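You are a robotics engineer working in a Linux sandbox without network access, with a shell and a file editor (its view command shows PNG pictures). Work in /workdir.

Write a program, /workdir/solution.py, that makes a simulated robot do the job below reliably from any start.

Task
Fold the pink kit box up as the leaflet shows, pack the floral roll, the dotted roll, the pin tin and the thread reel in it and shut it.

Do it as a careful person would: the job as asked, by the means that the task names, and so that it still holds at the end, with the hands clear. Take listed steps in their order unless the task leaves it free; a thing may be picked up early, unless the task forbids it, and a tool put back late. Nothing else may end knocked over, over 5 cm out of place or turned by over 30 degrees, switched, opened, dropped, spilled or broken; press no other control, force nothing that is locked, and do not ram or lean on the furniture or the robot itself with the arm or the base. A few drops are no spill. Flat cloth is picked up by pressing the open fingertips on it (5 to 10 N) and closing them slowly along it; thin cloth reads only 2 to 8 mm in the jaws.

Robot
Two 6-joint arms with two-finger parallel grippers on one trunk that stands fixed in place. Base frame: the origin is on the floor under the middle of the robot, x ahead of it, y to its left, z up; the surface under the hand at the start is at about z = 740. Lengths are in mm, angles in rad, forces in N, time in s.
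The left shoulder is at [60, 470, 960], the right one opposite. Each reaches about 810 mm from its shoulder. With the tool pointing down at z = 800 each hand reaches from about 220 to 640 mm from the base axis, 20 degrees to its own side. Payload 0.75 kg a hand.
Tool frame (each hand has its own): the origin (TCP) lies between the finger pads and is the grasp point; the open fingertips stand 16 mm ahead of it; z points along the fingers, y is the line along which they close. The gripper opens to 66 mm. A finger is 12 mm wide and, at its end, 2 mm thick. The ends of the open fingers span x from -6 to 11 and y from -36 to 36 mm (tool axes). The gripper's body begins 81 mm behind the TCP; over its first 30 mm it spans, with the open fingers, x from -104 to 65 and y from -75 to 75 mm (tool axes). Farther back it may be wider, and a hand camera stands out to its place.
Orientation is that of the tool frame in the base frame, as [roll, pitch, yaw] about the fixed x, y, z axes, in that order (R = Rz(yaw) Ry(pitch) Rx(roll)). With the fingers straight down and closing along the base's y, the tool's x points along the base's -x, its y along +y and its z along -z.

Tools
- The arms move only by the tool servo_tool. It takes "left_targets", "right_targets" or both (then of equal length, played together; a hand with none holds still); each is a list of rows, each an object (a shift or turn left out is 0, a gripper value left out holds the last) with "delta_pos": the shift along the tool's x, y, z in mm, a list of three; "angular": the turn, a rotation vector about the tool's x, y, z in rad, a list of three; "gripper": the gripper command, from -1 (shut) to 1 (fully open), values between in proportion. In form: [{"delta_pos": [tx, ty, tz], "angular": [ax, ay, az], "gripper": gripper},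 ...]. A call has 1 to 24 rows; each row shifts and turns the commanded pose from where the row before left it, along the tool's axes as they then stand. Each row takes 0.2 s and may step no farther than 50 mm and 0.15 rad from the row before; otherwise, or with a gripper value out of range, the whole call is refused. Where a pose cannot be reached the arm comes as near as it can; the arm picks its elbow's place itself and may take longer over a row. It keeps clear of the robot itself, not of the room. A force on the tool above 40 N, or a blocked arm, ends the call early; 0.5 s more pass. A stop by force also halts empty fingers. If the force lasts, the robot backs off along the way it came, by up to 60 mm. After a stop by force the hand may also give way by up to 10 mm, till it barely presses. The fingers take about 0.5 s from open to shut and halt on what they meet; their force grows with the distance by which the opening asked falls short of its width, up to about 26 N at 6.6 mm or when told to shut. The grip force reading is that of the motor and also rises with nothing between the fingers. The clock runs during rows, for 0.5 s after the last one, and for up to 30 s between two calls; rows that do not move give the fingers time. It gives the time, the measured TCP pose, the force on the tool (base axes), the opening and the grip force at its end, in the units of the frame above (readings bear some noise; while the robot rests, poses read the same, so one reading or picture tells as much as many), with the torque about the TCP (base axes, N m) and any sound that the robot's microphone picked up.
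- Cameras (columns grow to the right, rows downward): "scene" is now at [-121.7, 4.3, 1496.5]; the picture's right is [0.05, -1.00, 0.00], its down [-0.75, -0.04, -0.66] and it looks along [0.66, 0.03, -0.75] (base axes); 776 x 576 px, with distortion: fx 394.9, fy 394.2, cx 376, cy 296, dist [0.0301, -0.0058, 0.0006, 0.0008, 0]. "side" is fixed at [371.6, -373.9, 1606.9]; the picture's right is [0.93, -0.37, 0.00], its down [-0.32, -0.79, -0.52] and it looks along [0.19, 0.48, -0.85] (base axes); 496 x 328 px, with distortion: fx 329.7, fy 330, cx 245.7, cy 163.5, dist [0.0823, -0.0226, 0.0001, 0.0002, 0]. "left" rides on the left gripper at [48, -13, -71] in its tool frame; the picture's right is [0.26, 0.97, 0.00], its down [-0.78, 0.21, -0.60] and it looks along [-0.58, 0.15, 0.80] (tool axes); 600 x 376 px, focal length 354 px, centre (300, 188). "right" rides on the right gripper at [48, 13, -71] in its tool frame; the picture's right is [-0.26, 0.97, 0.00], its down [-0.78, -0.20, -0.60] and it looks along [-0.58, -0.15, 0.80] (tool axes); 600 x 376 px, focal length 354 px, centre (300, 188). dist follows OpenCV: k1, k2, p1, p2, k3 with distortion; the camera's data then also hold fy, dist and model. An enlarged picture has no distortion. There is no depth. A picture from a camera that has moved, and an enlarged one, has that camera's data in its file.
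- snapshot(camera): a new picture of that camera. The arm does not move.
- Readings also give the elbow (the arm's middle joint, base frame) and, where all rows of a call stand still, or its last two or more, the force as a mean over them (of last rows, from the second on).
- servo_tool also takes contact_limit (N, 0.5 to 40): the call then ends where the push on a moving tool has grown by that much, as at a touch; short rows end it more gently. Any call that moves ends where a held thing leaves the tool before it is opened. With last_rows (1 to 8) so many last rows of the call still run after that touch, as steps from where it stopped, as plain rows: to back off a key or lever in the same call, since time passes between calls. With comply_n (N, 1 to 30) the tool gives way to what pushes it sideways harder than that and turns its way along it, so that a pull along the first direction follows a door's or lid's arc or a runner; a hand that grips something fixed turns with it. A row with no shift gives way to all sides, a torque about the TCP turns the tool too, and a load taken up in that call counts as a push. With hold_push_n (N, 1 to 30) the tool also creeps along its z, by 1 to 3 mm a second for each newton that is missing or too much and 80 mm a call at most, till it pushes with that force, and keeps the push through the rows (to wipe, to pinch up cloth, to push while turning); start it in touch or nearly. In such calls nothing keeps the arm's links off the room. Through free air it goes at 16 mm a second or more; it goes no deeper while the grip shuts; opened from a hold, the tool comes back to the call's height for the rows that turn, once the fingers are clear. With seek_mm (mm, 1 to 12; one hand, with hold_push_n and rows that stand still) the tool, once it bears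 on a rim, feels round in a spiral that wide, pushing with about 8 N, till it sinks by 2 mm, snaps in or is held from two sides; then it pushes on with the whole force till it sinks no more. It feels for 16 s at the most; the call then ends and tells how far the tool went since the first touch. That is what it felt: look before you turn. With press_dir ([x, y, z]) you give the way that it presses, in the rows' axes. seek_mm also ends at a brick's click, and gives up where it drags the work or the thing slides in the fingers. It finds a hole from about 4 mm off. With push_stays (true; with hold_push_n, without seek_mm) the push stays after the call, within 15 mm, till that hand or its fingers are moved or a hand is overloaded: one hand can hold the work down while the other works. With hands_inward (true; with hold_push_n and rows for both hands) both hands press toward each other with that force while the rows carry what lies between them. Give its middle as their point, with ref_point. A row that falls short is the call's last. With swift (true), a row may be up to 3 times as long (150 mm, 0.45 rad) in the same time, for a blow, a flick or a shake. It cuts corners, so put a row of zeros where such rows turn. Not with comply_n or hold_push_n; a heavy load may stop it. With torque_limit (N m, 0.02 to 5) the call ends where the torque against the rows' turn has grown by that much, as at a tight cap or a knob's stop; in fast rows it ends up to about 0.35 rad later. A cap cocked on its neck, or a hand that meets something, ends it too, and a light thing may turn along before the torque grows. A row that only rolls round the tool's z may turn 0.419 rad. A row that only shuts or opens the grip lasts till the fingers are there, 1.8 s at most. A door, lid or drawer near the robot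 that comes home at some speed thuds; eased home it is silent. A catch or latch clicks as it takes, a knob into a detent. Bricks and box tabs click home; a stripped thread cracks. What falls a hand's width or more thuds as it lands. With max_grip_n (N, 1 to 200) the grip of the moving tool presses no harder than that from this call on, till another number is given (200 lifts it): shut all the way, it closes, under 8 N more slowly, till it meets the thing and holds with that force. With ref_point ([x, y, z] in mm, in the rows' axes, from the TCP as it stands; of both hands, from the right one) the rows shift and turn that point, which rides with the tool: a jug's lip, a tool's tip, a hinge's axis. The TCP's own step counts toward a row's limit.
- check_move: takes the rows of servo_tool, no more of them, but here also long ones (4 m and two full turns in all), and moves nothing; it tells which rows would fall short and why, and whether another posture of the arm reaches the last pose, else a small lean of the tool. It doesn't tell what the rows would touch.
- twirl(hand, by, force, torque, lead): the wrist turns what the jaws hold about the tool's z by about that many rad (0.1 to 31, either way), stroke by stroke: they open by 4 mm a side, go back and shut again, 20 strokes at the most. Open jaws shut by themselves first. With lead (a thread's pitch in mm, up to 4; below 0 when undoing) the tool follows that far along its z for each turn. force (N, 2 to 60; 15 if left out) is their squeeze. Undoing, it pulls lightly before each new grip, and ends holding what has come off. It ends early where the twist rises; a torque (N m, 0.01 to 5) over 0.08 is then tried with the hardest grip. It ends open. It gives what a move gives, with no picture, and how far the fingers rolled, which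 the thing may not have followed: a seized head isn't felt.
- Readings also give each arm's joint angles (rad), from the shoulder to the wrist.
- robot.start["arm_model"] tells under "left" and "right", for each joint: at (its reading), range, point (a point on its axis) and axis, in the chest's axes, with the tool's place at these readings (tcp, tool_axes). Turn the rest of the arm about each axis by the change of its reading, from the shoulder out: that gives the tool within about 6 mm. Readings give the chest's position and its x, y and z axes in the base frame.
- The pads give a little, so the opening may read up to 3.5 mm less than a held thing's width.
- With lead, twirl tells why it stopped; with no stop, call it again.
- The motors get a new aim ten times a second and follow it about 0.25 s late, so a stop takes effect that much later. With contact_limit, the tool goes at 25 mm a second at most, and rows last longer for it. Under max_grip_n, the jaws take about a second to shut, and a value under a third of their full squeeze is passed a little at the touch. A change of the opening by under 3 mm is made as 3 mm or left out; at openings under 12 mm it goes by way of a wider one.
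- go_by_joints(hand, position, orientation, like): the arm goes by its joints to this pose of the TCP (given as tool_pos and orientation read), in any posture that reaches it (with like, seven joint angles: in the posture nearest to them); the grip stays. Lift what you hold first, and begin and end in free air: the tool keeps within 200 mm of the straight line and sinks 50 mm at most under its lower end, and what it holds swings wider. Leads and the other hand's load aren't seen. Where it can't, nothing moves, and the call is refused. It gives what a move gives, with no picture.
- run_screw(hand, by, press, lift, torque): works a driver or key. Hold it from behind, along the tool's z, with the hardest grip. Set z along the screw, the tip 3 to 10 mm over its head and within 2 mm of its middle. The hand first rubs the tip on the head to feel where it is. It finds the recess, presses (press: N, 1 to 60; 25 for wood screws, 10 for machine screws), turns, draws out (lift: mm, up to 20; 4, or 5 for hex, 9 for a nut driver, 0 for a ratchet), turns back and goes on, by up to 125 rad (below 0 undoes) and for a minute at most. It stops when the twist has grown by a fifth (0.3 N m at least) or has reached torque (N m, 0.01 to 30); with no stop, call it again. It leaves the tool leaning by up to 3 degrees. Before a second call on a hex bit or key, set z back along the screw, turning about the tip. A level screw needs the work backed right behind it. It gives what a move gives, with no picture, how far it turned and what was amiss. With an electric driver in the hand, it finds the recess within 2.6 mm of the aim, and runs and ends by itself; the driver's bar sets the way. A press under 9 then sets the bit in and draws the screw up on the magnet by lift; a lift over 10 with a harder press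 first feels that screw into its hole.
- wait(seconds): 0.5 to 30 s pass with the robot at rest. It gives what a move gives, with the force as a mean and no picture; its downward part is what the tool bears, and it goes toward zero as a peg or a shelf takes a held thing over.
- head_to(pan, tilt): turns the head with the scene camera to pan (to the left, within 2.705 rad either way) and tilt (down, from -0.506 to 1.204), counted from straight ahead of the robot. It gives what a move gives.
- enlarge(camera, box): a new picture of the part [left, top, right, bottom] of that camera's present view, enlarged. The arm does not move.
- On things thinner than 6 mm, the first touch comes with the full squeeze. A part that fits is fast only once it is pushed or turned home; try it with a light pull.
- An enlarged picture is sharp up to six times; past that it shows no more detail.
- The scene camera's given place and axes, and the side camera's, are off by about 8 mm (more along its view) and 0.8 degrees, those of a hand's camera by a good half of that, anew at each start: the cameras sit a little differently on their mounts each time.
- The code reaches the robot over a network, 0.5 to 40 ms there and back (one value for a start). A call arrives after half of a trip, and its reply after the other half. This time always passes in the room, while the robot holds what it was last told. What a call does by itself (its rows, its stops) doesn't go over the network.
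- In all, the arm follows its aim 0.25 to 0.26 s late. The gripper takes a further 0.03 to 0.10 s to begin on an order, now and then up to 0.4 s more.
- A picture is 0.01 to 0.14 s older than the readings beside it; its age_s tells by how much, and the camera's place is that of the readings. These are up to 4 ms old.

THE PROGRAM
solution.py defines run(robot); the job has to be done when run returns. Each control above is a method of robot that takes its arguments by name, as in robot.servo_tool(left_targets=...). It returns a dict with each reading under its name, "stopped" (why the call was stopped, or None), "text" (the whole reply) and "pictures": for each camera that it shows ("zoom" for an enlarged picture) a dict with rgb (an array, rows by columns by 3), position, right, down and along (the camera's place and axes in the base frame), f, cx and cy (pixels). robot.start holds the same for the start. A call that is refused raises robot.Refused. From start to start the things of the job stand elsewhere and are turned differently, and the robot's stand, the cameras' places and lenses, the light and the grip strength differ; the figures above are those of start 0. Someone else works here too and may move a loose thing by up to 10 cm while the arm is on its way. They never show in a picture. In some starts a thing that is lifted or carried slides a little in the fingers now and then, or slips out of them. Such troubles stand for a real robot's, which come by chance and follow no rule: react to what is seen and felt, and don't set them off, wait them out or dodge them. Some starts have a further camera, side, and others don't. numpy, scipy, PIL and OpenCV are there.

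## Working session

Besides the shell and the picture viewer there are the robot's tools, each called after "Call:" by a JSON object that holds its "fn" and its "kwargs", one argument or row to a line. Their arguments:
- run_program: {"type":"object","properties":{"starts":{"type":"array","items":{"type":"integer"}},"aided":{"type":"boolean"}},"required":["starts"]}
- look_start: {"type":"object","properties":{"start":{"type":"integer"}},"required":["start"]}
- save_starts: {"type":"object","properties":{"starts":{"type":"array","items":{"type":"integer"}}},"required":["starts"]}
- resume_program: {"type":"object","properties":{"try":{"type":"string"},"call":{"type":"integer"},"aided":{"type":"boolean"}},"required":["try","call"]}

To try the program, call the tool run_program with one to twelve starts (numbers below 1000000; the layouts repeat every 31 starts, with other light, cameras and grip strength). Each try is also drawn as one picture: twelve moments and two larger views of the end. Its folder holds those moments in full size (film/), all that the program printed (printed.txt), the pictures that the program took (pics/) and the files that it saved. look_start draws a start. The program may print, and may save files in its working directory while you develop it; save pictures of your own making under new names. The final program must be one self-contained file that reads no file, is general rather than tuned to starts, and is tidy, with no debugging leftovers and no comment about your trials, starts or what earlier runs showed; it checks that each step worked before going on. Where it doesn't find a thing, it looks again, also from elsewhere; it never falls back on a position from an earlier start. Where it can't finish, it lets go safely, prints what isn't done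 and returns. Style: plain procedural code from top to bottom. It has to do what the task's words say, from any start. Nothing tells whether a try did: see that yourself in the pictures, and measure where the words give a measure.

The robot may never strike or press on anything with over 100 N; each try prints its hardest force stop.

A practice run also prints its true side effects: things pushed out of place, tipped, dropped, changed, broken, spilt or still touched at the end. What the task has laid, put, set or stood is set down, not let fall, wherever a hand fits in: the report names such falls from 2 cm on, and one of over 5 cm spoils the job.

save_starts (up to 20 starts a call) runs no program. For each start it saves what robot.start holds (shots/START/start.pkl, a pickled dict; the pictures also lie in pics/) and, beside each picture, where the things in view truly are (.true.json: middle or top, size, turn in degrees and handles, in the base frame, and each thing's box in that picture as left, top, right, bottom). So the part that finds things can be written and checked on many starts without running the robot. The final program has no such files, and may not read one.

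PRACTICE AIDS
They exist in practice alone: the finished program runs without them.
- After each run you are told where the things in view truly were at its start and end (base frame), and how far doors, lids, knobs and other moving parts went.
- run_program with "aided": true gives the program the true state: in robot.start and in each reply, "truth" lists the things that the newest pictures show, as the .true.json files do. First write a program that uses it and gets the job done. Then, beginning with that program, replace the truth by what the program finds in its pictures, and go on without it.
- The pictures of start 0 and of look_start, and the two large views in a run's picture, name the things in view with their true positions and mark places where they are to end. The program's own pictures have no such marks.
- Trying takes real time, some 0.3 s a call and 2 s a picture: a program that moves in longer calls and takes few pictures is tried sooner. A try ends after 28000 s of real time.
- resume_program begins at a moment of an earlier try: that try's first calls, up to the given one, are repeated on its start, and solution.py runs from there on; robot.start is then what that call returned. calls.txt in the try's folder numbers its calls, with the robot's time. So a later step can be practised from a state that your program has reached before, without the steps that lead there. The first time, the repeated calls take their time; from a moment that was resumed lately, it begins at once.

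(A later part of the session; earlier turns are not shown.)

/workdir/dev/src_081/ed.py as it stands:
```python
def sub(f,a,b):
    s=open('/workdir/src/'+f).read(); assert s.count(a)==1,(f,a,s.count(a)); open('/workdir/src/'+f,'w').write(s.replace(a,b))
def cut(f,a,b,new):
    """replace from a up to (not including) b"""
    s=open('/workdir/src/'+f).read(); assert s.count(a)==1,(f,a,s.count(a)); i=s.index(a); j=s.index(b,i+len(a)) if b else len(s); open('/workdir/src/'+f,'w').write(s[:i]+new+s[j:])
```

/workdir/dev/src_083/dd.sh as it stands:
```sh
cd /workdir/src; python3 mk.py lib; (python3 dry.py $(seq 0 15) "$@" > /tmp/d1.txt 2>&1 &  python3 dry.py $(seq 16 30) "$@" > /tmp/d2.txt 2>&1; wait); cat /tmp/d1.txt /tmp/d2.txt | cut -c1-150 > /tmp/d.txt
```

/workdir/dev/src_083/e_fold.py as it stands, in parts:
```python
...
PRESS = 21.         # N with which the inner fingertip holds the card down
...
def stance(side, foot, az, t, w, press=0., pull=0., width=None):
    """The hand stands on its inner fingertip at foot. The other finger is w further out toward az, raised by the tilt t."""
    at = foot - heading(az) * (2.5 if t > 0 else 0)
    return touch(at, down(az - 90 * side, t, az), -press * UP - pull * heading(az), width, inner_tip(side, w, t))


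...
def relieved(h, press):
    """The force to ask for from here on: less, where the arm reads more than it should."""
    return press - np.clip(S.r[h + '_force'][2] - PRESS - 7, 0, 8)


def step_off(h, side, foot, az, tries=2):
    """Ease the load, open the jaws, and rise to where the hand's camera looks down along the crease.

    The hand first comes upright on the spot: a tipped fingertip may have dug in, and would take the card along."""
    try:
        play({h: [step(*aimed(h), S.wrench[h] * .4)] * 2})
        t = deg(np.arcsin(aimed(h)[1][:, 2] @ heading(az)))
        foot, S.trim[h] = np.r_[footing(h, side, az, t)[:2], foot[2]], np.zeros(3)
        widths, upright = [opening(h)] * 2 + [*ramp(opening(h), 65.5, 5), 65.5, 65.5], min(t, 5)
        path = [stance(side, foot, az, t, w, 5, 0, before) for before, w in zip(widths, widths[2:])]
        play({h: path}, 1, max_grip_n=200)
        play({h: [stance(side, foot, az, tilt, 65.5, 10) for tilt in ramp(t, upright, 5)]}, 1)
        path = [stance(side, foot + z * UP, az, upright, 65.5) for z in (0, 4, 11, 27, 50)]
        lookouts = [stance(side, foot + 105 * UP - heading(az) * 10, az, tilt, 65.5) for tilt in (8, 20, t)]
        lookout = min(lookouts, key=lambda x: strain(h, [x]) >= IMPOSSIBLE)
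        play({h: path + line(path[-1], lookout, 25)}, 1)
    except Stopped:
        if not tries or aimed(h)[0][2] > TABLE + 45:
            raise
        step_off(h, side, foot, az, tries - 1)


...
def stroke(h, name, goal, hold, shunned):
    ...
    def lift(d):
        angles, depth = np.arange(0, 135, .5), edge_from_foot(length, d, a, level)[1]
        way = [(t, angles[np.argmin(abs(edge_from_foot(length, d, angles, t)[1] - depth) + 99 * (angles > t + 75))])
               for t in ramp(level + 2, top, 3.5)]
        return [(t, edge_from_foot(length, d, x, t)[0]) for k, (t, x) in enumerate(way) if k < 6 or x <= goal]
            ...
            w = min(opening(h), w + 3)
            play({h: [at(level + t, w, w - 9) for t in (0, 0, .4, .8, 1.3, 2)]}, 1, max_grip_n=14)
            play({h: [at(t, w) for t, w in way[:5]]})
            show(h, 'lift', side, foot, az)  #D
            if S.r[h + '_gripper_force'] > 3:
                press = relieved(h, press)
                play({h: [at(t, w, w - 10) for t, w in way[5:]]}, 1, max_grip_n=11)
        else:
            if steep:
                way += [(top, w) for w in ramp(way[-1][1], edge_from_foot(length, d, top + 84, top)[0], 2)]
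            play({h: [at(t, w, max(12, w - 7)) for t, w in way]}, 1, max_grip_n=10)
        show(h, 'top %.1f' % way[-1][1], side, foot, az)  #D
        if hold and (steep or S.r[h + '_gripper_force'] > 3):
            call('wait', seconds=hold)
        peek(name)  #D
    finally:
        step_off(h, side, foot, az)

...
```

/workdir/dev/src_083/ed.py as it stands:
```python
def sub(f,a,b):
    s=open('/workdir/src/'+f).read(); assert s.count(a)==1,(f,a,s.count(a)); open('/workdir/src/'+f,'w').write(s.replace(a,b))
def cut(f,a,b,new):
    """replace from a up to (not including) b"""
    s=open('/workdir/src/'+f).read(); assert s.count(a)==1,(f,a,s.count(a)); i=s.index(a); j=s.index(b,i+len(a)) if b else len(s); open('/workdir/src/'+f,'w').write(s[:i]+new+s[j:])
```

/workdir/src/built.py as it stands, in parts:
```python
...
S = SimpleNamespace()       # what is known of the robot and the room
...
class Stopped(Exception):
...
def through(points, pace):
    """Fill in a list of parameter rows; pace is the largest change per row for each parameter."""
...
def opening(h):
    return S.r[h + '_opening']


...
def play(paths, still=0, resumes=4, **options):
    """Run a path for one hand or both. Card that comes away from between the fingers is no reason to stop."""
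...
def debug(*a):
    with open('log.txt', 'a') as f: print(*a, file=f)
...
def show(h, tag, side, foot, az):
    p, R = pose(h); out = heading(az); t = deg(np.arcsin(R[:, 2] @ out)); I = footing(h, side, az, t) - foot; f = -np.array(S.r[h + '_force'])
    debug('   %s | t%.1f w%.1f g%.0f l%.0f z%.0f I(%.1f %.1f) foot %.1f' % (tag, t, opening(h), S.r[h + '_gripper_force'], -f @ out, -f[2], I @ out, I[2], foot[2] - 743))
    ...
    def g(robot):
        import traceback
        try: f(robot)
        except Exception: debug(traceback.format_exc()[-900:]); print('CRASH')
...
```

Call:
{"fn": "resume_program", "kwargs": {
  "try": "083_start211",
  "call": 43,
  "aided": true
}}

```text
start 211: the program ran to its end; ended at 98 s after 17 calls; force stops 0; side effects: none; picture: runs/089_start211/film.png
truly, at the start (base frame, mm): pink kit box middle [401.0, 349.0, 741.0], turned 39.0 degrees; floral roll middle [451.0, 29.0, 754.0], turned 105.0 degrees; pink kit box inside top [400.0, 350.0, 743.0], turned 39.0 degrees; dotted roll middle [453.0, -93.0, 754.0], turned 30.0 degrees; pin tin middle [286.0, -88.0, 750.0], turned -112.0 degrees; thread reel middle [269.0, 32.0, 757.0], turned -156.0 degrees; pink kit box right side middle [498.0, 426.0, 741.0], turned to 0.0 degrees (shut 90.0, open 0.0); pink kit box front wall middle [463.0, 271.0, 741.0], turned to -0.0 degrees (shut 90.0, open 0.0); pink kit box back wall middle [339.0, 426.0, 741.0], turned to -0.0 degrees (shut 90.0, open 0.0); pink kit box right back ear middle [436.0, 503.0, 741.0], turned to 0.0 degrees (shut 90.0, open 0.0); pink kit box right front ear middle [561.0, 346.0, 741.0], turned to -0.0 degrees (shut 90.0, open 0.0); pink kit box wall top middle [479.0, 251.0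, 741.0], turned to -0.0 degrees (shut 90.0, open 0.0); pink kit box inner wall middle [495.0, 231.0, 741.0], turned to 0.0 degrees (shut 90.0, open 0.0); pink kit box left side middle [304.0, 271.0, 741.0], turned to 0.0 degrees (shut 90.0, open 0.0); pink kit box lid middle [280.0, 500.0, 741.0], turned to 0.0 degrees (shut 90.0, open 0.0); pink kit box left back ear middle [242.0, 349.0, 741.0], turned to 0.0 degrees (shut 90.0, open 0.0)
truly, at the end (base frame, mm): pink kit box middle [398.0, 347.0, 742.0], turned 38.0 degrees; floral roll middle [451.0, 29.0, 754.0], turned 105.0 degrees; pink kit box inside top [397.0, 348.0, 743.0], turned 38.0 degrees; dotted roll middle [453.0, -93.0, 754.0], turned 30.0 degrees; pin tin middle [286.0, -88.0, 750.0], turned -112.0 degrees; thread reel middle [269.0, 32.0, 757.0], turned -156.0 degrees; pink kit box right side middle [495.0, 424.0, 744.0], turned to 7.4 degrees (shut 90.0, open 0.0); pink kit box right back ear middle [433.0, 501.0, 744.0], turned to 0.0 degrees (shut 90.0, open 0.0); pink kit box right front ear middle [558.0, 344.0, 744.0], turned to 0.0 degrees (shut 90.0, open 0.0); pink kit box front wall middle [460.0, 269.0, 742.0], turned to 0.3 degrees (shut 90.0, open 0.0); pink kit box back wall middle [336.0, 425.0, 742.0], turned to -0.0 degrees (shut 90.0, open 0.0); pink kit box wall top middle [476.0, 249.0, 742.0], turned to -0.0 degrees (shut 90.0, open 0.0); pink kit box inner wall middle [491.0, 229.0, 742.0], turned to -0.0 degrees (shut 90.0, open 0.0); pink kit box right lid wing middle [365.0, 572.0, 742.0], turned to 0.0 degrees (shut 90.0, open 0.0); pink kit box lid middle [278.0, 499.0, 742.0], turned to 0.0 degrees (shut 90.0, open 0.0); pink kit box left side middle [301.0, 270.0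, 742.0], turned to 0.0 degrees (shut 90.0, open 0.0)
truly, parts that move: pink kit box right side turns from 90 (shut) to 0 (open) degrees: 0 at the start, 0 to 25.5 on the way, 7.4 at the end; pink kit box front wall turns from 90 (shut) to 0 (open) degrees: -0 at the start, -0 to 0.3 on the way, 0.3 at the end; pink kit box back wall turns from 90 (shut) to 0 (open) degrees: -0 at the start, -0 to -0 on the way, -0 at the end; pink kit box right back ear turns from 90 (shut) to 0 (open) degrees: 0 at the start, 0 to 0 on the way, 0 at the end; pink kit box right front ear turns from 90 (shut) to 0 (open) degrees: -0 at the start, -0 to -0 on the way, 0 at the end; pink kit box wall top turns from 90 (shut) to 0 (open) degrees: -0 at the start, -0 to -0 on the way, -0 at the end; pink kit box inner wall turns from 90 (shut) to 0 (open) degrees: 0 at the start, 0 to 0 on the way, -0 at the end; pink kit box left side turns from 90 (shut) to 0 (open) degrees: 0 at the start, 0 to 0 on the way, 0 at the end
```

```bash
cd /workdir; grep -v -e TEXT -e shares -e bears runs/089*/log.txt | head -60 | cut -c1-200
```

```text
TRIAL {'more': 8, 'over': 14, 'sq2': 17, 'slow': 2}
   grazing -2.1
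   bite | t-2.3 w59.5 g6 l7 z29 I(-1.4 0.1) foot 0.5
   lift a=25.5 | t16.6 w57.5 g15 l7 z30 I(-1.5 -0.1) foot 0.5
  c58 t98 box 398 349 38.6 (+0 +2 +1) Rside=8(7)
left at 7.4
```

```bash
cd /workdir; cat > /tmp/r9.py <<'EOF'
import sys,re,glob
rows=[]
for run in sys.argv[1:]:
  for f in sorted(glob.glob('/workdir/runs/%s_*/log.txt'%run)):
    cur=None
    for l in open(f):
        m=re.match(r'stroke (.*) from (\d+) goal',l)
        if m:
            cur=dict(s=f.split('/')[-2][-3:],n=m[1],a=int(m[2])); rows.append(cur); continue
        if cur is None: continue
        m=re.match(r'\s+(bite|lift|top).*\| t(\S+) w(\S+) g(\S+) l(\S+) z(\S+) I\((\S+)',l)
        if m: cur[m[1]]=[float(x) for x in m.groups()[1:]]
        if l.startswith('STOP') and 'force' in l: cur['stop']=re.search(r'row \d+',l)[0]
        if re.match(r'  c\d+ t',l): cur=None
import numpy as np
for kind in ('right side','left side','wing','flap','wall top'):
    R=[r for r in rows if kind in r['n'] and r['a']<12 and 'lift' in r and r['s']!='211']
    ok=[r for r in R if r['lift'][2]>3]; no=[r for r in R if r['lift'][2]<=3]
    print(kind,'ok z lift',sorted(int(r['lift'][4]) for r in ok)); print('    z top',sorted(int(r['top'][4]) for r in ok if 'top' in r)); print('    g top',sorted(int(r['top'][2]) for r in ok if 'top' in r));print('    slide',sorted(round(r['top'][5]-r['bite'][5]) for r in ok if 'top' in r)); print('    failed z lift',sorted(int(r['lift'][4]) for r in no))
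print([(r['s'],r['n'],r['a'],r['stop'],[k for k in ('bite','lift','top') if k in r], r.get('lift',r.get('bite',[0]*5))[4]) for r in rows if 'stop' in r])
EOF
python3 /tmp/r9.py 079 080 082 083
```

```text
right side ok z lift [17, 19, 19, 19, 19, 19, 19, 20, 20, 20, 20, 20, 21, 21, 21, 21, 22, 22, 22, 22, 22, 23, 24, 24, 25, 25, 31]
    z top [18, 18, 18, 19, 19, 19, 20, 20, 20, 21, 21, 21, 22, 23, 23, 23, 23, 24, 24, 24, 24, 24, 24, 25, 26, 26, 30]
    g top [0, 0, 0, 0, 0, 0, 0, 0, 0, 0, 0, 0, 0, 0, 0, 6, 7, 7, 7, 8, 8, 9, 9, 9, 9, 9, 9]
    slide [-1, -1, 0, 0, 0, 0, 0, 0, 0, 0, 0, 0, 0, 1, 1, 1, 2, 2, 2, 2, 2, 2, 4, 5, 5, 7, 8]
    failed z lift [18, 18, 18, 18, 19, 20, 21, 22, 22, 25]
left side ok z lift [18, 18, 21, 23, 23, 24, 24, 24, 25, 25, 25, 26, 26, 26, 27, 27, 27, 28, 28, 28, 29, 29, 29, 30, 34]
    z top [18, 20, 21, 21, 22, 22, 22, 23, 24, 24, 24, 26, 28, 28, 29, 29, 29, 29, 30, 30, 31, 31, 31, 32, 32]
    g top [0, 0, 0, 0, 0, 0, 0, 8, 8, 8, 8, 8, 8, 9, 9, 9, 9, 9, 9, 10, 10, 10, 10, 10, 11]
    slide [-1, 0, 0, 0, 0, 0, 0, 0, 0, 0, 0, 0, 0, 0, 1, 1, 1, 1, 1, 1, 2, 2, 3, 4, 5]
    failed z lift [18, 20, 20, 22, 24]
wing ok z lift [18, 18, 19, 19, 19, 19, 20, 20, 20, 20, 20, 20, 20, 20, 20, 20, 20, 20, 21, 21, 21, 21, 22, 22, 22, 22, 22, 22, 22, 22, 23, 24, 24, 24, 25, 25, 25, 26, 26, 27, 27, 27, 28, 28, 28, 28, 28, 28, 29, 30, 30, 31, 31, 34]
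    z top [15, 17, 18, 18, 18, 18, 18, 19, 19, 20, 20, 20, 20, 20, 20, 20, 20, 21, 21, 21, 22, 22, 22, 22, 22, 22, 23, 23, 23, 24, 24, 24, 24, 25, 25, 26, 26, 26, 27, 28, 28, 28, 28, 29, 30, 30, 30, 31, 31, 32, 32, 32, 33, 33]
    g top [0, 0, 0, 0, 0, 0, 0, 0, 0, 0, 0, 0, 0, 0, 0, 0, 0, 0, 0, 5, 7, 7, 7, 7, 8, 8, 8, 8, 8, 8, 8, 8, 9, 9, 9, 9, 9, 9, 9, 9, 9, 9, 9, 9, 9, 10, 10, 10, 10, 10, 10, 10, 10, 10]
    slide [0, 0, 0, 0, 0, 0, 0, 0, 0, 0, 0, 0, 0, 0, 0, 0, 0, 0, 0, 0, 0, 0, 0, 0, 0, 0, 0, 1, 1, 1, 1, 1, 1, 1, 1, 1, 1, 1, 1, 1, 1, 1, 1, 2, 2, 2, 2, 2, 3, 3, 4, 4, 5, 5]
    failed z lift [18, 20, 21, 22, 22, 25]
flap ok z lift [25, 25, 25, 25, 26, 26, 26, 26, 27, 27, 27, 28, 28, 28, 28, 28, 29, 29, 29, 29, 30, 30, 31]
    z top [20, 24, 24, 25, 26, 28, 28, 28, 29, 29, 29, 30, 30, 30, 30, 30, 31, 32, 32, 32, 32, 33, 35]
    g top [0, 0, 0, 0, 8, 8, 8, 8, 9, 9, 9, 9, 9, 9, 9, 9, 9, 9, 9, 9, 10, 10, 10]
    slide [0, 0, 0, 0, 0, 0, 0, 0, 0, 0, 0, 0, 0, 0, 0, 0, 0, 0, 1, 1, 1, 2, 3]
    failed z lift [22]
wall top ok z lift [25, 26, 26, 26, 26, 27, 27, 28, 28, 28, 28, 28, 28, 28, 29, 29, 29, 29, 30, 30, 30, 30, 31]
    z top [26, 27, 27, 28, 28, 28, 28, 28, 28, 28, 28, 28, 28, 29, 29, 29, 29, 29, 29, 30, 30, 30, 30]
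    g top [8, 8, 8, 9, 9, 9, 9, 9, 9, 9, 9, 9, 9, 9, 9, 9, 9, 10, 10, 10, 10, 11, 11]
    slide [-2, -1, -1, -1, -1, -1, -1, -1, 0, 0, 0, 0, 0, 0, 0, 0, 0, 0, 0, 0, 0, 0, 1]
    failed z lift []
[('195', 'right side', 19, 'row 13', ['bite', 'top'], 31.0), ('214', 'left side', 21, 'row 3', ['bite', 'top'], 34.0)]
```

```bash
cd /workdir/src; cat y_run.py; cat mk.py; grep -n "relieved\|bear_down\|PRESS" *.py | grep -v -e '^built' -e '^x[0-9]' -e '^o[0-9]'
```

```text
# ---------------------------------------------------------------- the job

def begin(robot):
    S.robot, S.r, S.clicks, S.carrying = robot, robot.start, 0, False
    S.cal, S.knowledge = np.zeros(30), np.diag(DOUBT ** -2.)
    S.box, S.ang, S.bent = np.array([400., 250., 0.]), dict.fromkeys(NAMES, 0.), set()
    S.keep = .6         # the share of a fold that the card keeps when it is let go
    S.leaflet, S.things = (np.inf, 0., 0.), {}
    S.adrift = set()    # the hands whose commanded pose fell short of what they were told
    S.cmd, S.aim, S.way, S.wrench, S.trim, S.seat = {}, {}, {}, {}, {}, {}
    for h in HANDS:
        (p, R), picture = pose(h), robot.start['pictures'][h]
        S.seat[h] = R.T @ (picture['position'] - p), R.T @ axes_of(picture)
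    take_over()


STEPS = [(survey, 'finding the box'), (fold_sides, 'raising the sides'), (fold_ears, 'turning the ears in'),
         (fold_front, 'folding the front wall'), (fold_wings, "folding the lid's wings and flap"),
         (pack, 'packing the things'), (shut_lid, 'shutting the lid')]


def run(robot):
    begin(robot)
    for k, (work, _) in enumerate(STEPS):
        try:
            work()
            checkpoint(work.__name__)  #D
        except (Unfinished, Stopped) as why:
            back_off()
            print('Gave up, as %s. Not done: %s.' % (why, ', '.join(text for _, text in STEPS[k:])))
            return
    print('The box is folded, packed and shut.')


"""mk.py [extra.py] [ck.pkl] [final]  -> ../solution.py"""
import sys,glob,base64,zlib,ast,re
final='final' in sys.argv
files=sorted(glob.glob('/workdir/src/[a-y]_*.py'))+([] if final else ['/workdir/src/z_dbg.py'])+[a for a in sys.argv[1:] if a.endswith('.py')]
src=''.join(open(f).read() for f in files)
if final: src=''.join(l for l in src.splitlines(True) if not l.rstrip().endswith('#D')).rstrip()+'\n'
if not final: src+='run=guarded(run)\n'
for a in sys.argv[1:]:
    if a.endswith('.pkl'): src+='BLOBS.append(%r)\n'%base64.b64encode(zlib.compress(open(a,'rb').read()))
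    if '=' in a: src+=a+'\n'
ast.parse(src); open('/workdir/src/built.py' if 'lib' in sys.argv else '/workdir/solution.py','w').write(src)
e_fold.py:3:PRESS = 21.         # N with which the inner fingertip holds the card down
e_fold.py:65:def bear_down(h, side, foot, az, t, w):
e_fold.py:67:    play({h: [stance(side, foot, az, t, w, press) for press in (8, PRESS)]}, 2)
e_fold.py:69:    return PRESS + np.clip(PRESS + 7 - S.r[h + '_force'][2], -5, 9)
e_fold.py:72:def relieved(h, press):
e_fold.py:74:    return press - np.clip(S.r[h + '_force'][2] - PRESS - 7, 0, 8)
e_fold.py:132:        press = bear_down(h, side, foot, az, level, wide)
e_fold.py:137:        way, press = lift(d), relieved(h, press)
e_fold.py:144:                press = relieved(h, press)
e_fold.py:172:        press = bear_down(h, side, foot, az, 0, 65.5)
e_fold.py:178:        press = relieved(h, press) * .7
```

```bash
cd /workdir/src; cat > /tmp/e.py <<'EOF'
from ed import *
cut('e_fold.py', "def bear_down(", "def step_off(", '''def steadied(h, press, rise=9):
    """The force to ask for from here on, so that the arm reads as it should."""
    return press + np.clip(PRESS + 7 - S.r[h + '_force'][2], -8, rise)


def bear_down(h, side, foot, az, t, w):
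    """Load the inner fingertip. Gives the force to ask for."""
    play({h: [stance(side, foot, az, t, w, press) for press in (8, PRESS)]}, 2)
    debug('   bears %.0f' % S.r[h + '_force'][2])  #D
    return steadied(h, PRESS)


''')
cut('e_fold.py', "        way, press = lift(d), relieved(h, press)\n", "        else:\n            if steep:", '''        way, press = lift(d), steadied(h, press, 0)
        if a < 12:
            w = min(opening(h), w + 3)
            play({h: [at(level + t, w, w - 12) for t in (0, 0, .4, .8, 1.3, 2, 3.5)] + [at(*way[0])]}, max_grip_n=14)
            show(h, 'tipped', side, foot, az)  #D
            for part, pace, squeeze in (way[:5], 2, 17), (way[4:], 4, 14):
                if S.r[h + '_gripper_force'] > 3:
                    press = steadied(h, press, 7)
                    play({h: [at(t, w, w - 12) for t, w in through(part, [pace])[1:]]}, max_grip_n=squeeze)
                    if pace == 2: show(h, 'lift', side, foot, az)  #D
''')
sub('e_fold.py', "press = relieved(h, press) * .7", "press = steadied(h, press, 0) * .7")
EOF
PYTHONPATH=. python3 /tmp/e.py; sed -n '/^def stroke/,/^def fold_over/p' e_fold.py | tail -36
```

```text
    debug('stroke', name, 'from %.0f goal %.0f cost %.1f at %d' % (a, goal, cost, k))  #D
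    shunned.append(k)
    if cost >= IMPOSSIBLE:
        raise Stopped('the %s is out of reach' % name)
    foot = stand_on(h, side, foot, az, 0 if a < 3 else level, wide)
    try:
        if a < 3:
            level = grazing_tilt(h, side, foot, az, wide)
        press = bear_down(h, side, foot, az, level, wide)
        at = lambda t, w, width=None: stance(side, foot, az, t, w, press, 5 if a < 12 else 3, width)
        play({h: [at(level, wide), at(level, w, w - 5)]}, 4, max_grip_n=7)
        show(h, 'bite %.1f' % w, side, foot, az)  #D
        d += np.clip(opening(h) - w, -4, 3)
        way, press = lift(d), steadied(h, press, 0)
        if a < 12:
            w = min(opening(h), w + 3)
            play({h: [at(level + t, w, w - 12) for t in (0, 0, .4, .8, 1.3, 2, 3.5)] + [at(*way[0])]}, max_grip_n=14)
            show(h, 'tipped', side, foot, az)  #D
            for part, pace, squeeze in (way[:5], 2, 17), (way[4:], 4, 14):
                if S.r[h + '_gripper_force'] > 3:
                    press = steadied(h, press, 7)
                    play({h: [at(t, w, w - 12) for t, w in through(part, [pace])[1:]]}, max_grip_n=squeeze)
                    if pace == 2: show(h, 'lift', side, foot, az)  #D
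        else:
            if steep:
                way += [(top, w) for w in ramp(way[-1][1], edge_from_foot(length, d, top + 84, top)[0], 2)]
            play({h: [at(t, w, max(12, w - 7)) for t, w in way]}, 1, max_grip_n=10)
        show(h, 'top %.1f' % way[-1][1], side, foot, az)  #D
        if hold and (steep or S.r[h + '_gripper_force'] > 3):
            call('wait', seconds=hold)
        peek(name)  #D
    finally:
        step_off(h, side, foot, az)


def fold_over(h, name, goal, hold, shunned):
```

```bash
cd /workdir/src; cat > /tmp/e.py <<'EOF'
from ed import *
cut('e_fold.py', "                if S.r[h + '_gripper_force'] > 3:\n                    press = steadied", "        else:\n            if steep:", '''                press = steadied(h, press, 7)
                play({h: [at(t, w, w - 12) for t, w in through(part, [pace])[1:]]}, max_grip_n=squeeze)
                if pace == 2: show(h, 'lift', side, foot, az)  #D
                if S.r[h + '_gripper_force'] < 3:
                    break
''')
EOF
PYTHONPATH=. python3 /tmp/e.py; python3 mk.py RECORD=0 'STEPS=STEPS[:2]'
```

```text
(no output)
```

Call:
{"fn": "run_program", "kwargs": {
  "starts": [211,205,195,214],
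  "aided": true
}}

```text
start 211: the program ran to its end; ended at 396 s after 217 calls; force stops 0; side effects: none; picture: runs/090_start211/film.png
truly, at the start (base frame, mm): pink kit box middle [401.0, 349.0, 741.0], turned 39.0 degrees; floral roll middle [451.0, 29.0, 754.0], turned 105.0 degrees; pink kit box inside top [400.0, 350.0, 743.0], turned 39.0 degrees; dotted roll middle [453.0, -93.0, 754.0], turned 30.0 degrees; pin tin middle [286.0, -88.0, 750.0], turned -112.0 degrees; thread reel middle [269.0, 32.0, 757.0], turned -156.0 degrees; pink kit box right side middle [498.0, 426.0, 741.0], turned to 0.0 degrees (shut 90.0, open 0.0); pink kit box front wall middle [463.0, 271.0, 741.0], turned to -0.0 degrees (shut 90.0, open 0.0); pink kit box back wall middle [339.0, 426.0, 741.0], turned to -0.0 degrees (shut 90.0, open 0.0); pink kit box right back ear middle [436.0, 503.0, 741.0], turned to 0.0 degrees (shut 90.0, open 0.0); pink kit box right front ear middle [561.0, 346.0, 741.0], turned to -0.0 degrees (shut 90.0, open 0.0); pink kit box wall top middle [479.0, 251.0, 741.0], turned to -0.0 degrees (shut 90.0, open 0.0); pink kit box inner wall middle [495.0, 231.0, 741.0], turned to 0.0 degrees (shut 90.0, open 0.0); pink kit box left side middle [304.0, 271.0, 741.0], turned to 0.0 degrees (shut 90.0, open 0.0); pink kit box lid middle [280.0, 500.0, 741.0], turned to 0.0 degrees (shut 90.0, open 0.0); pink kit box left back ear middle [242.0, 349.0, 741.0], turned to 0.0 degrees (shut 90.0, open 0.0)
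truly, at the end (base frame, mm): pink kit box middle [400.0, 59.0, 742.0], turned 1.0 degrees; floral roll middle [572.0, -204.0, 754.0], turned 180.0 degrees; pink kit box inside top [400.0, 61.0, 743.0], turned 1.0 degrees; dotted roll middle [489.0, -202.0, 754.0], turned 0.0 degrees; pin tin middle [348.0, -243.0, 750.0], turned 1.0 degrees; thread reel middle [286.0, -178.0, 757.0], turned -124.0 degrees; pink kit box lid flap middle [397.0, 342.0, 741.0], turned to 0.0 degrees (shut 90.0, open 0.0); pink kit box left lid wing middle [284.0, 254.0, 742.0], turned to 0.1 degrees (shut 90.0, open 0.0); pink kit box lid middle [398.0, 252.0, 742.0], turned to 0.0 degrees (shut 90.0, open 0.0); pink kit box inner wall middle [402.0, -92.0, 742.0], turned to 0.0 degrees (shut 90.0, open 0.0); pink kit box left back ear middle [294.0, 156.0, 764.0], turned to -0.5 degrees (shut 90.0, open 0.0); pink kit box right lid wing middle [512.0, 257.0, 742.0], turned to 0.0 degrees (shut 90.0, open 0.0); pink kit box left front ear middle [297.0, -44.0, 764.0], turned to -0.5 degrees (shut 90.0, open 0.0); pink kit box wall top middle [402.0, -66.0, 742.0], turned to 0.0 degrees (shut 90.0, open 0.0); pink kit box back wall middle [399.0, 158.0, 742.0], turned to -0.0 degrees (shut 90.0, open 0.0); pink kit box front wall middle [401.0, -40.0, 742.0], turned to 0.0 degrees (shut 90.0, open 0.0)
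truly, parts that move: pink kit box right side turns from 90 (shut) to 0 (open) degrees: 0 at the start, 0 to 138.6 on the way, 81.6 at the end; pink kit box front wall turns from 90 (shut) to 0 (open) degrees: -0 at the start, -0 to 0.1 on the way, 0 at the end; pink kit box back wall turns from 90 (shut) to 0 (open) degrees: -0 at the start, -0 to -0 on the way, -0 at the end; pink kit box right back ear turns from 90 (shut) to 0 (open) degrees: 0 at the start, -8.7 to 0 on the way, -1.1 at the end; pink kit box right front ear turns from 90 (shut) to 0 (open) degrees: -0 at the start, -8.8 to -0 on the way, -0.9 at the end; pink kit box wall top turns from 90 (shut) to 0 (open) degrees: -0 at the start, -0 to -0 on the way, 0 at the end; pink kit box inner wall turns from 90 (shut) to 0 (open) degrees: 0 at the start, 0 to 0 on the way, 0 at the end; pink kit box left side turns from 90 (shut) to 0 (open) degrees: 0 at the start, 0 to 139.7 on the way, 81.6 at the end
The box is folded, packed and shut.

start 205: the program ran to its end; ended at 344 s after 191 calls; force stops 0; side effects: none; picture: runs/090_start205/film.png
truly, at the start (base frame, mm): pink kit box middle [421.0, 248.0, 741.0], turned 176.0 degrees; floral roll middle [430.0, -85.0, 754.0], turned -90.0 degrees; pink kit box inside top [421.0, 247.0, 743.0], turned 176.0 degrees; dotted roll middle [406.0, -200.0, 754.0], turned -73.0 degrees; pin tin middle [293.0, -168.0, 750.0], turned -84.0 degrees; thread reel middle [273.0, -78.0, 757.0], turned 157.0 degrees; pink kit box lid flap middle [403.0, -34.0, 741.0], turned to 0.0 degrees (shut 90.0, open 0.0); pink kit box back wall middle [415.0, 149.0, 741.0], turned to -0.0 degrees (shut 90.0, open 0.0); pink kit box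 right side middle [297.0, 256.0, 741.0], turned to 0.0 degrees (shut 90.0, open 0.0); pink kit box right back ear middle [291.0, 158.0, 741.0], turned to 0.0 degrees (shut 90.0, open 0.0); pink kit box front wall middle [428.0, 347.0, 741.0], turned to -0.0 degrees (shut 90.0, open 0.0); pink kit box left side middle [545.0, 240.0, 741.0], turned to 0.0 degrees (shut 90.0, open 0.0); pink kit box wall top middle [430.0, 373.0, 741.0], turned to -0.0 degrees (shut 90.0, open 0.0); pink kit box left back ear middle [539.0, 142.0, 741.0], turned to 0.0 degrees (shut 90.0, open 0.0); pink kit box lid middle [409.0, 55.0, 741.0], turned to 0.0 degrees (shut 90.0, open 0.0); pink kit box right front ear middle [304.0, 358.0, 741.0], turned to -0.0 degrees (shut 90.0, open 0.0)
truly, at the end (base frame, mm): pink kit box middle [401.0, 61.0, 742.0], turned 0.0 degrees; floral roll middle [488.0, -199.0, 754.0], turned -1.0 degrees; pink kit box inside top [402.0, 62.0, 743.0], turned 0.0 degrees; dotted roll middle [407.0, -259.0, 754.0], turned 1.0 degrees; pin tin middle [293.0, -168.0, 750.0], turned -84.0 degrees; thread reel middle [288.0, -241.0, 757.0], turned -172.0 degrees; pink kit box lid flap middle [402.0, 343.0, 742.0], turned to 0.0 degrees (shut 90.0, open 0.0); pink kit box left lid wing middle [288.0, 257.0, 742.0], turned to 0.0 degrees (shut 90.0, open 0.0); pink kit box lid middle [402.0, 254.0, 741.0], turned to 0.2 degrees (shut 90.0, open 0.0); pink kit box inner wall middle [401.0, -90.0, 742.0], turned to -0.0 degrees (shut 90.0, open 0.0); pink kit box left back ear middle [297.0, 159.0, 764.0], turned to -1.2 degrees (shut 90.0, open 0.0); pink kit box right lid wing middle [516.0, 257.0, 742.0], turned to 0.0 degrees (shut 90.0, open 0.0); pink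 kit box left front ear middle [297.0, -41.0, 764.0], turned to -1.2 degrees (shut 90.0, open 0.0); pink kit box wall top middle [401.0, -65.0, 742.0], turned to -0.0 degrees (shut 90.0, open 0.0); pink kit box back wall middle [402.0, 160.0, 742.0], turned to -0.2 degrees (shut 90.0, open 0.0); pink kit box front wall middle [401.0, -39.0, 742.0], turned to 0.2 degrees (shut 90.0, open 0.0)
truly, parts that move: pink kit box lid flap turns from 90 (shut) to 0 (open) degrees: 0 at the start, 0 to 0 on the way, 0 at the end; pink kit box back wall turns from 90 (shut) to 0 (open) degrees: -0 at the start, -0.5 to 0.1 on the way, -0.2 at the end; pink kit box right side turns from 90 (shut) to 0 (open) degrees: 0 at the start, 0 to 137.7 on the way, 79 at the end; pink kit box right back ear turns from 90 (shut) to 0 (open) degrees: 0 at the start, -6.5 to 0 on the way, -1.3 at the end; pink kit box front wall turns from 90 (shut) to 0 (open) degrees: -0 at the start, -0 to 0.3 on the way, 0.2 at the end; pink kit box left side turns from 90 (shut) to 0 (open) degrees: 0 at the start, 0 to 141 on the way, 83 at the end; pink kit box wall top turns from 90 (shut) to 0 (open) degrees: -0 at the start, -0 to -0 on the way, -0 at the end; pink kit box left back ear turns from 90 (shut) to 0 (open) degrees: 0 at the start, -13.8 to 0 on the way, -1.2 at the end
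The box is folded, packed and shut.

start 195: the program ran to its end; ended at 364 s after 199 calls; force stops 0; side effects: none; picture: runs/090_start195/film.png
truly, at the start (base frame, mm): pink kit box middle [508.0, 176.0, 741.0], turned 8.0 degrees; floral roll middle [560.0, -101.0, 754.0], turned -148.0 degrees; pink kit box inside top [508.0, 178.0, 743.0], turned 8.0 degrees; dotted roll middle [489.0, -249.0, 754.0], turned 28.0 degrees; pin tin middle [390.0, -250.0, 750.0], turned -112.0 degrees; thread reel middle [392.0, -118.0, 757.0], turned 177.0 degrees; pink kit box left side middle [385.0, 158.0, 741.0], turned to 0.0 degrees (shut 90.0, open 0.0); pink kit box left front ear middle [400.0, 58.0, 741.0], turned to -0.0 degrees (shut 90.0, open 0.0); pink kit box left back ear middle [371.0, 256.0, 741.0], turned to 0.0 degrees (shut 90.0, open 0.0); pink kit box front wall middle [522.0, 78.0, 741.0], turned to -0.0 degrees (shut 90.0, open 0.0); pink kit box wall top middle [526.0, 53.0, 741.0], turned to -0.0 degrees (shut 90.0, open 0.0); pink kit box inner wall middle [530.0, 27.0, 741.0], turned to 0.0 degrees (shut 90.0, open 0.0); pink kit box back wall middle [494.0, 275.0, 741.0], turned to -0.0 degrees (shut 90.0, open 0.0); pink kit box left lid wing middle [367.0, 354.0, 741.0], turned to 0.0 degrees (shut 90.0, open 0.0); pink kit box lid middle [480.0, 368.0, 741.0], turned to 0.0 degrees (shut 90.0, open 0.0); pink kit box right side middle [631.0, 194.0, 741.0], turned to 0.0 degrees (shut 90.0, open 0.0)
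truly, at the end (base frame, mm): pink kit box middle [395.0, 63.0, 742.0], turned 0.0 degrees; floral roll middle [567.0, -195.0, 754.0], turned 179.0 degrees; pink kit box inside top [395.0, 65.0, 743.0], turned 0.0 degrees; dotted roll middle [489.0, -249.0, 754.0], turned 28.0 degrees; pin tin middle [390.0, -250.0, 750.0], turned -112.0 degrees; thread reel middle [304.0, -155.0, 757.0], turned -152.0 degrees; pink kit box lid flap middle [393.0, 346.0, 742.0], turned to 0.0 degrees (shut 90.0, open 0.0); pink kit box left lid wing middle [280.0, 259.0, 742.0], turned to 0.0 degrees (shut 90.0, open 0.0); pink kit box lid middle [394.0, 256.0, 741.0], turned to -0.0 degrees (shut 90.0, open 0.0); pink kit box inner wall middle [396.0, -88.0, 742.0], turned to 0.0 degrees (shut 90.0, open 0.0); pink kit box left back ear middle [288.0, 161.0, 763.0], turned to -1.2 degrees (shut 90.0, open 0.0); pink kit box right lid wing middle [508.0, 260.0, 742.0], turned to 0.1 degrees (shut 90.0, open 0.0); pink kit box left front ear middle [290.0, -39.0, 764.0], turned to -1.1 degrees (shut 90.0, open 0.0); pink kit box wall top middle [396.0, -62.0, 742.0], turned to 0.0 degrees (shut 90.0, open 0.0); pink kit box back wall middle [394.0, 162.0, 742.0], turned to -0.0 degrees (shut 90.0, open 0.0); pink kit box front wall middle [395.0, -36.0, 742.0], turned to 0.0 degrees (shut 90.0, open 0.0)
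truly, parts that move: pink kit box left side turns from 90 (shut) to 0 (open) degrees: 0 at the start, 0 to 137.5 on the way, 79.9 at the end; pink kit box left front ear turns from 90 (shut) to 0 (open) degrees: -0 at the start, -6.3 to -0 on the way, -1.1 at the end; pink kit box left back ear turns from 90 (shut) to 0 (open) degrees: 0 at the start, -6.3 to 0 on the way, -1.2 at the end; pink kit box front wall turns from 90 (shut) to 0 (open) degrees: -0 at the start, -0 to 0.1 on the way, 0 at the end; pink kit box wall top turns from 90 (shut) to 0 (open) degrees: -0 at the start, -0 to -0 on the way, 0 at the end; pink kit box inner wall turns from 90 (shut) to 0 (open) degrees: 0 at the start, 0 to 0 on the way, 0 at the end; pink kit box back wall turns from 90 (shut) to 0 (open) degrees: -0 at the start, -0.1 to 0.1 on the way, -0 at the end; pink kit box left lid wing turns from 90 (shut) to 0 (open) degrees: 0 at the start, 0 to 0 on the way, 0 at the end
The box is folded, packed and shut.

start 214: the program ran to its end; ended at 408 s after 231 calls; force stops 0; side effects: none; picture: runs/090_start214/film.png
truly, at the start (base frame, mm): pink kit box middle [407.0, 340.0, 741.0], turned -93.0 degrees; floral roll middle [470.0, 33.0, 754.0], turned 46.0 degrees; pink kit box inside top [409.0, 340.0, 743.0], turned -93.0 degrees; dotted roll middle [471.0, -60.0, 754.0], turned 83.0 degrees; pin tin middle [362.0, -104.0, 750.0], turned -74.0 degrees; thread reel middle [320.0, -5.0, 757.0], turned -151.0 degrees; pink kit box front wall middle [308.0, 345.0, 741.0], turned to -0.0 degrees (shut 90.0, open 0.0); pink kit box wall top middle [282.0, 346.0, 741.0], turned to -0.0 degrees (shut 90.0, open 0.0); pink kit box inner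 wall middle [257.0, 347.0, 741.0], turned to 0.0 degrees (shut 90.0, open 0.0); pink kit box right front ear middle [299.0, 221.0, 741.0], turned to -0.0 degrees (shut 90.0, open 0.0); pink kit box right side middle [401.0, 216.0, 741.0], turned to 0.0 degrees (shut 90.0, open 0.0); pink kit box left front ear middle [312.0, 469.0, 741.0], turned to -0.0 degrees (shut 90.0, open 0.0); pink kit box left side middle [413.0, 464.0, 741.0], turned to 0.0 degrees (shut 90.0, open 0.0); pink kit box back wall middle [506.0, 335.0, 741.0], turned to -0.0 degrees (shut 90.0, open 0.0); pink kit box right back ear middle [500.0, 211.0, 741.0], turned to 0.0 degrees (shut 90.0, open 0.0); pink kit box left back ear middle [512.0, 459.0, 741.0], turned to 0.0 degrees (shut 90.0, open 0.0)
truly, at the end (base frame, mm): pink kit box middle [393.0, 58.0, 742.0], turned 0.0 degrees; floral roll middle [284.0, -262.0, 754.0], turned 0.0 degrees; pink kit box inside top [393.0, 60.0, 743.0], turned 0.0 degrees; dotted roll middle [482.0, -207.0, 754.0], turned 179.0 degrees; pin tin middle [361.0, -242.0, 750.0], turned 0.0 degrees; thread reel middle [300.0, -157.0, 757.0], turned -122.0 degrees; pink kit box lid flap middle [393.0, 341.0, 741.0], turned to 0.0 degrees (shut 90.0, open 0.0); pink kit box left lid wing middle [279.0, 254.0, 742.0], turned to 0.0 degrees (shut 90.0, open 0.0); pink kit box lid middle [393.0, 252.0, 741.0], turned to 0.0 degrees (shut 90.0, open 0.0); pink kit box inner wall middle [394.0, -92.0, 742.0], turned to 0.0 degrees (shut 90.0, open 0.0); pink kit box left back ear middle [284.0, 157.0, 763.0], turned to -1.2 degrees (shut 90.0, open 0.0); pink kit box right lid wing middle [507.0, 255.0, 742.0], turned to 0.1 degrees (shut 90.0, open 0.0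); pink kit box left front ear middle [284.0, -44.0, 763.0], turned to -1.2 degrees (shut 90.0, open 0.0); pink kit box wall top middle [393.0, -67.0, 742.0], turned to 0.0 degrees (shut 90.0, open 0.0); pink kit box back wall middle [393.0, 158.0, 741.0], turned to -0.0 degrees (shut 90.0, open 0.0); pink kit box front wall middle [393.0, -41.0, 742.0], turned to 0.0 degrees (shut 90.0, open 0.0)
truly, parts that move: pink kit box front wall turns from 90 (shut) to 0 (open) degrees: -0 at the start, -0 to 0.1 on the way, 0 at the end; pink kit box wall top turns from 90 (shut) to 0 (open) degrees: -0 at the start, -0 to -0 on the way, 0 at the end; pink kit box inner wall turns from 90 (shut) to 0 (open) degrees: 0 at the start, 0 to 0 on the way, 0 at the end; pink kit box right front ear turns from 90 (shut) to 0 (open) degrees: -0 at the start, -17.2 to -0 on the way, -5.7 at the end; pink kit box right side turns from 90 (shut) to 0 (open) degrees: 0 at the start, 0 to 142.2 on the way, 83.6 at the end; pink kit box left front ear turns from 90 (shut) to 0 (open) degrees: -0 at the start, -1.2 to -0 on the way, -1.2 at the end; pink kit box left side turns from 90 (shut) to 0 (open) degrees: 0 at the start, 0 to 134.2 on the way, 71.1 at the end; pink kit box back wall turns from 90 (shut) to 0 (open) degrees: -0 at the start, -0 to -0 on the way, -0 at the end
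The box is folded, packed and shut.
```

```bash
cd /workdir; python3 /tmp/r9.py 090; for s in 211 205 195 214; do echo "# $s"; grep -E '^stroke|tipped|lift \||top [0-9]|peek|STOP' runs/090_start$s/log.txt | sed -E 's/ foot.*//; s/ cost.*//' | tr -s ' ' | tr '\n' ' ' | sed 's/stroke/\n/g' | cut -c1-250; echo; done
```

```text
right side ok z lift [27, 28, 28, 29]
    z top [24, 24, 30, 32]
    g top [0, 0, 9, 11]
    slide [0, 0, 4, 5]
    failed z lift []
left side ok z lift [28, 29, 32]
    z top [22, 23, 28]
    g top [0, 10, 10]
    slide [2, 4, 5]
    failed z lift []
wing ok z lift []
    z top []
    g top []
    slide []
    failed z lift []
flap ok z lift []
    z top []
    g top []
    slide []
    failed z lift []
wall top ok z lift []
    z top []
    g top []
    slide []
    failed z lift []
[]
# 211

 right side from 0 goal 137  tipped | t2.8 w58.8 g11 l7 z23 I(-1.3 0.1)  lift | t16.7 w57.1 g15 l7 z28 I(-0.9 -0.2)  top 53.2 | t42.3 w39.8 g0 l5 z25 I(-1.4 -1.1)  peek c53 Rside=6 
 right side from 7 goal 137  tipped | t3.4 w58.1 g12 l9 z21 I(-0.7 0.2)  lift | t17.0 w56.1 g15 l11 z27 I(-0.7 -0.3)  top 51.8 | t43.0 w46.2 g9 l11 z27 I(3.5 -0.2)  peek c68 Rside=59 STOP stopped in row 2 (left hand): the held thing left the tool; th
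 right side from 26 goal 137  top 44.2 | t42.8 w34.7 g0 l6 z17 I(2.9 -0.7)  peek c84 Rside=96 
 right side from 48 goal 137  top 18.2 | t43.4 w13.9 g6 l4 z22 I(0.7 -0.4)  peek c98 Rbe=-9 Rfe=-9 Rside=139 
 left side from 0 goal 137  tipped | t2.8 w57.8 g11 l6 z30 I(-1.4 -0.4)  lift | t16.4 w56.4 g13 l6 z26 I(-1.5 -0.7)  top 52.7 | t42.7 w41.1 g0 l8 z23 I(1.3 -1.2)  peek c114 Lside=17 Rside=82 
 left side from 16 goal 137  top 48.5 | t43.5 w43.9 g7 l7 z25 I(3.6 -0.8)  peek c127 Lside=74 Rside=82 STOP stopped in row 2 (left hand): the held thing left the tool; the commanded pose is now the measured one 
 left side from 35 goal 137  top 36.7 | t42.6 w28.6 g0 l3 z25 I(-0.4 -0.8)  peek c143 Lside=113 Rfe=-1 Rside=82 
 left side from 60 goal 137  top 18.2 | t43.1 w13.6 g5 l4 z29 I(0.4 -0.9)  peek c157 Lbe=-11 Lfe=-11 Lside=140 Rfe=-1 Rside=82 

# 205

 right side from 0 goal 137  tipped | t2.9 w58.0 g12 l8 z24 I(-0.8 -0.2)  lift | t16.2 w56.4 g16 l8 z27 I(-0.8 -0.7)  top 52.8 | t43.3 w50.7 g11 l13 z32 I(-0.6 -0.9)  peek c54 Rside=59 STOP stopped in row 2 (left hand): the held thing left the tool; 
 right side from 26 goal 137  top 44.0 | t44.0 w38.8 g8 l8 z23 I(2.9 -0.4)  peek c70 Rside=90 STOP stopped in row 2 (left hand): the held thing left the tool; the commanded pose is now the measured one 
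 right side from 43 goal 137  top 18.2 | t43.8 w12.7 g5 l-2 z29 I(2.9 -0.6)  peek c87 Rbe=-6 Rfe=-6 Rside=137 STOP stopped in row 1 (left hand): the held thing left the tool; the commanded pose is now the measured one STOP stopped in row 1 (left hand
 left side from 0 goal 137  tipped | t2.9 w57.4 g12 l13 z22 I(-0.1 -0.1)  lift | t16.4 w56.0 g14 l15 z28 I(-0.4 -0.3)  top 52.5 | t43.8 w46.7 g10 l12 z23 I(2.3 -0.2)  peek c109 Lside=54 Rside=79 STOP stopped in row 2 (left hand): the held thing left 
 left side from 25 goal 137  top 44.9 | t43.2 w38.8 g6 l5 z23 I(0.8 -0.2)  peek c125 Lside=93 Rside=79 
 left side from 48 goal 137  top 18.2 | t43.4 w13.1 g8 l7 z22 I(1.0 -0.0)  peek c139 Lbe=-14 Lfe=-14 Lside=141 Rbe=-1 Rside=79 STOP stopped in row 2 (left hand): the held thing left the tool; the commanded pose is now the measured one 

# 195

 left side from 0 goal 137  tipped | t3.2 w54.6 g12 l11 z28 I(0.7 -0.3)  lift | t16.4 w53.4 g15 l12 z29 I(0.3 -0.2)  top 50.8 | t43.9 w45.2 g10 l15 z28 I(5.6 -0.1)  peek c56 Lside=51 
 left side from 20 goal 137  top 46.6 | t42.7 w39.4 g3 l5 z28 I(-0.2 0.0)  peek c69 Lside=89 
 left side from 44 goal 137  top 18.2 | t43.1 w12.5 g6 l8 z26 I(1.8 0.1)  peek c83 Lbe=-6 Lfe=-6 Lside=138 STOP stopped in row 2 (left hand): the held thing left the tool; the commanded pose is now the measured one 
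 right side from 0 goal 137  tipped | t2.3 w58.9 g12 l6 z21 I(-1.7 0.0)  lift | t16.0 w57.3 g16 l7 z28 I(-1.4 -0.3)  top 53.3 | t42.4 w39.8 g0 l1 z30 I(-1.1 -0.6)  peek c133 Lside=80 Rside=9 
 right side from 9 goal 137  tipped | t3.4 w58.1 g13 l9 z23 I(-0.8 0.2)  lift | t16.7 w56.2 g15 l11 z28 I(-0.8 0.0)  top 51.4 | t43.3 w42.1 g9 l12 z24 I(3.2 0.4)  peek c148 Lfe=-1 Lside=80 Rside=56 
 right side from 26 goal 137  top 44.1 | t43.4 w37.8 g7 l7 z20 I(2.9 -0.1)  peek c161 Lside=80 Rside=85 STOP stopped in row 2 (left hand): the held thing left the tool; the commanded pose is now the measured one 
 right side from 41 goal 137  top 18.3 | t43.3 w13.3 g8 l6 z16 I(1.4 0.1)  peek c178 Lfe=-1 Lside=80 Rbe=-11 Rfe=-11 Rside=140 STOP stopped in row 2 (left hand): the held thing left the tool; the commanded pose is now the measured one 

# 214

 right side from 0 goal 137  tipped | t2.3 w56.0 g14 l5 z22 I(0.3 -0.1)  lift | t16.2 w54.8 g17 l7 z29 I(0.3 -0.4)  top 53.9 | t42.4 w42.2 g0 l9 z24 I(4.3 -0.6)  peek c53 Rside=15 
 right side from 14 goal 137  top 49.7 | t43.1 w46.0 g8 l7 z22 I(0.5 -0.0)  peek c66 Rside=75 STOP stopped in row 2 (left hand): the held thing left the tool; the commanded pose is now the measured one 
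 right side from 35 goal 137  top 35.9 | t43.0 w27.2 g0 l-1 z23 I(-1.7 -0.9)  peek c82 Rside=117 
 right side from 61 goal 137  top 18.2 | t43.0 w13.6 g8 l2 z27 I(0.1 -0.2)  peek c96 Rbe=-17 Rfe=-17 Rside=142 STOP stopped in row 2 (left hand): the held thing left the tool; the commanded pose is now the measured one 
 left side from 1 goal 137  tipped | t2.5 w58.0 g14 l6 z20 I(-0.8 -0.2)  lift | t16.3 w56.6 g17 l7 z32 I(-0.5 -0.4)  top 52.7 | t42.6 w40.0 g0 l7 z22 I(3.8 -0.8)  peek c115 Lside=18 Rside=84 
 left side from 19 goal 137  top 47.2 | t43.3 w44.2 g8 l4 z26 I(2.3 -0.1)  peek c128 Lside=77 Rside=84 STOP stopped in row 2 (left hand): the held thing left the tool; the commanded pose is now the measured one 
 left side from 33 goal 137  top 38.2 | t42.8 w28.8 g0 l3 z18 I(0.1 -0.4)  peek c144 Lside=112 Rside=84 
 left side from 58 goal 137 STOP stopped in row 16 (left hand): the held thing left the tool; the commanded pose is now the measured one  top 18.2 | t43.6 w10.4 g0 l4 z20 I(5.0 -0.4)  peek c161 Lbe=-1 Lfe=-1 Lside=126 Rside=84 
```

```bash
cd /workdir/src; cat > /tmp/e.py <<'EOF'
from ed import *
sub('e_fold.py', "(way[:5], 2, 17), (way[4:], 4, 14)", "(way[:5], 2, min(16 + len(shunned), 21)), (way[4:], 4, 15)")
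EOF
PYTHONPATH=. python3 /tmp/e.py; python3 mk.py lib; sh dd.sh; grep -c done /tmp/d.txt; python3 mk.py final; python3 /tmp/lint.py; wc ../solution.py; cp ../solution.py ../dev/final_091.py
```

```text
31
unused top ['run']
call shadows {'name'}
park undefined {'height'}
box_panels shadows {'name'}
lineage shadows {'name'}
placed shadows {'name'}
outlines shadows {'name'}
cast shadows {'eye'}
match_rim shadows {'shift'}
estimate shadows {'name'}
fit_box shadows {'name'}
search_crease shadows {'name'}
read_box shadows {'name'}
look shadows {'name'}
solid shadows {'name'}
thing_colours shadows {'name'}
find_in shadows {'name'}
find_things shadows {'name'}
grasp shadows {'lean'}
obstacles shadows {'name'}
picks shadows {'name', 'lean'}
in_the_way shadows {'name'}
plan_aside shadows {'name', 'lean'}
berth shadows {'name'}
plan_into_box shadows {'name', 'lean'}
take shadows {'name', 'lean'}
shift shadows {'name', 'lean'}
clear_station shadows {'name'}
packed shadows {'name'}
pack shadows {'name'}
reach_of shadows {'name'}
choose_foot shadows {'name'}
stroke shadows {'name'}
fold_over shadows {'name'}
raise_panel shadows {'name'}
side_grip shadows {'name', 'lean'}
under_plate shadows {'name'}
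slide_is_clear shadows {'name'}
towing shadows {'name', 'lean'}
slide_box shadows {'name', 'lean'}
bring_to_station shadows {'name'}
fold_sides shadows {'name'}
clamp_side shadows {'name', 'lean'}
ear_path shadows {'name'}
sweep_ear shadows {'name', 'lean', 'sway'}
fold_ear shadows {'name'}
fold_ears shadows {'name'}
straddle shadows {'lean'}
scoop_front shadows {'lean'}
roll_step shadows {'lean'}
pinch shadows {'lean'}
roll_in shadows {'lean'}
press_wall_top shadows {'lean'}
fold_front shadows {'name'}
fold_wings shadows {'name'}
flap_grip shadows {'lean'}
lid_push shadows {'lean'}
corner_grip shadows {'lean'}
front_finger shadows {'lean'}
lift_lid shadows {'lean'}
swing_lid shadows {'lean'}
{}
 1849 12721 87108 ../solution.py
```

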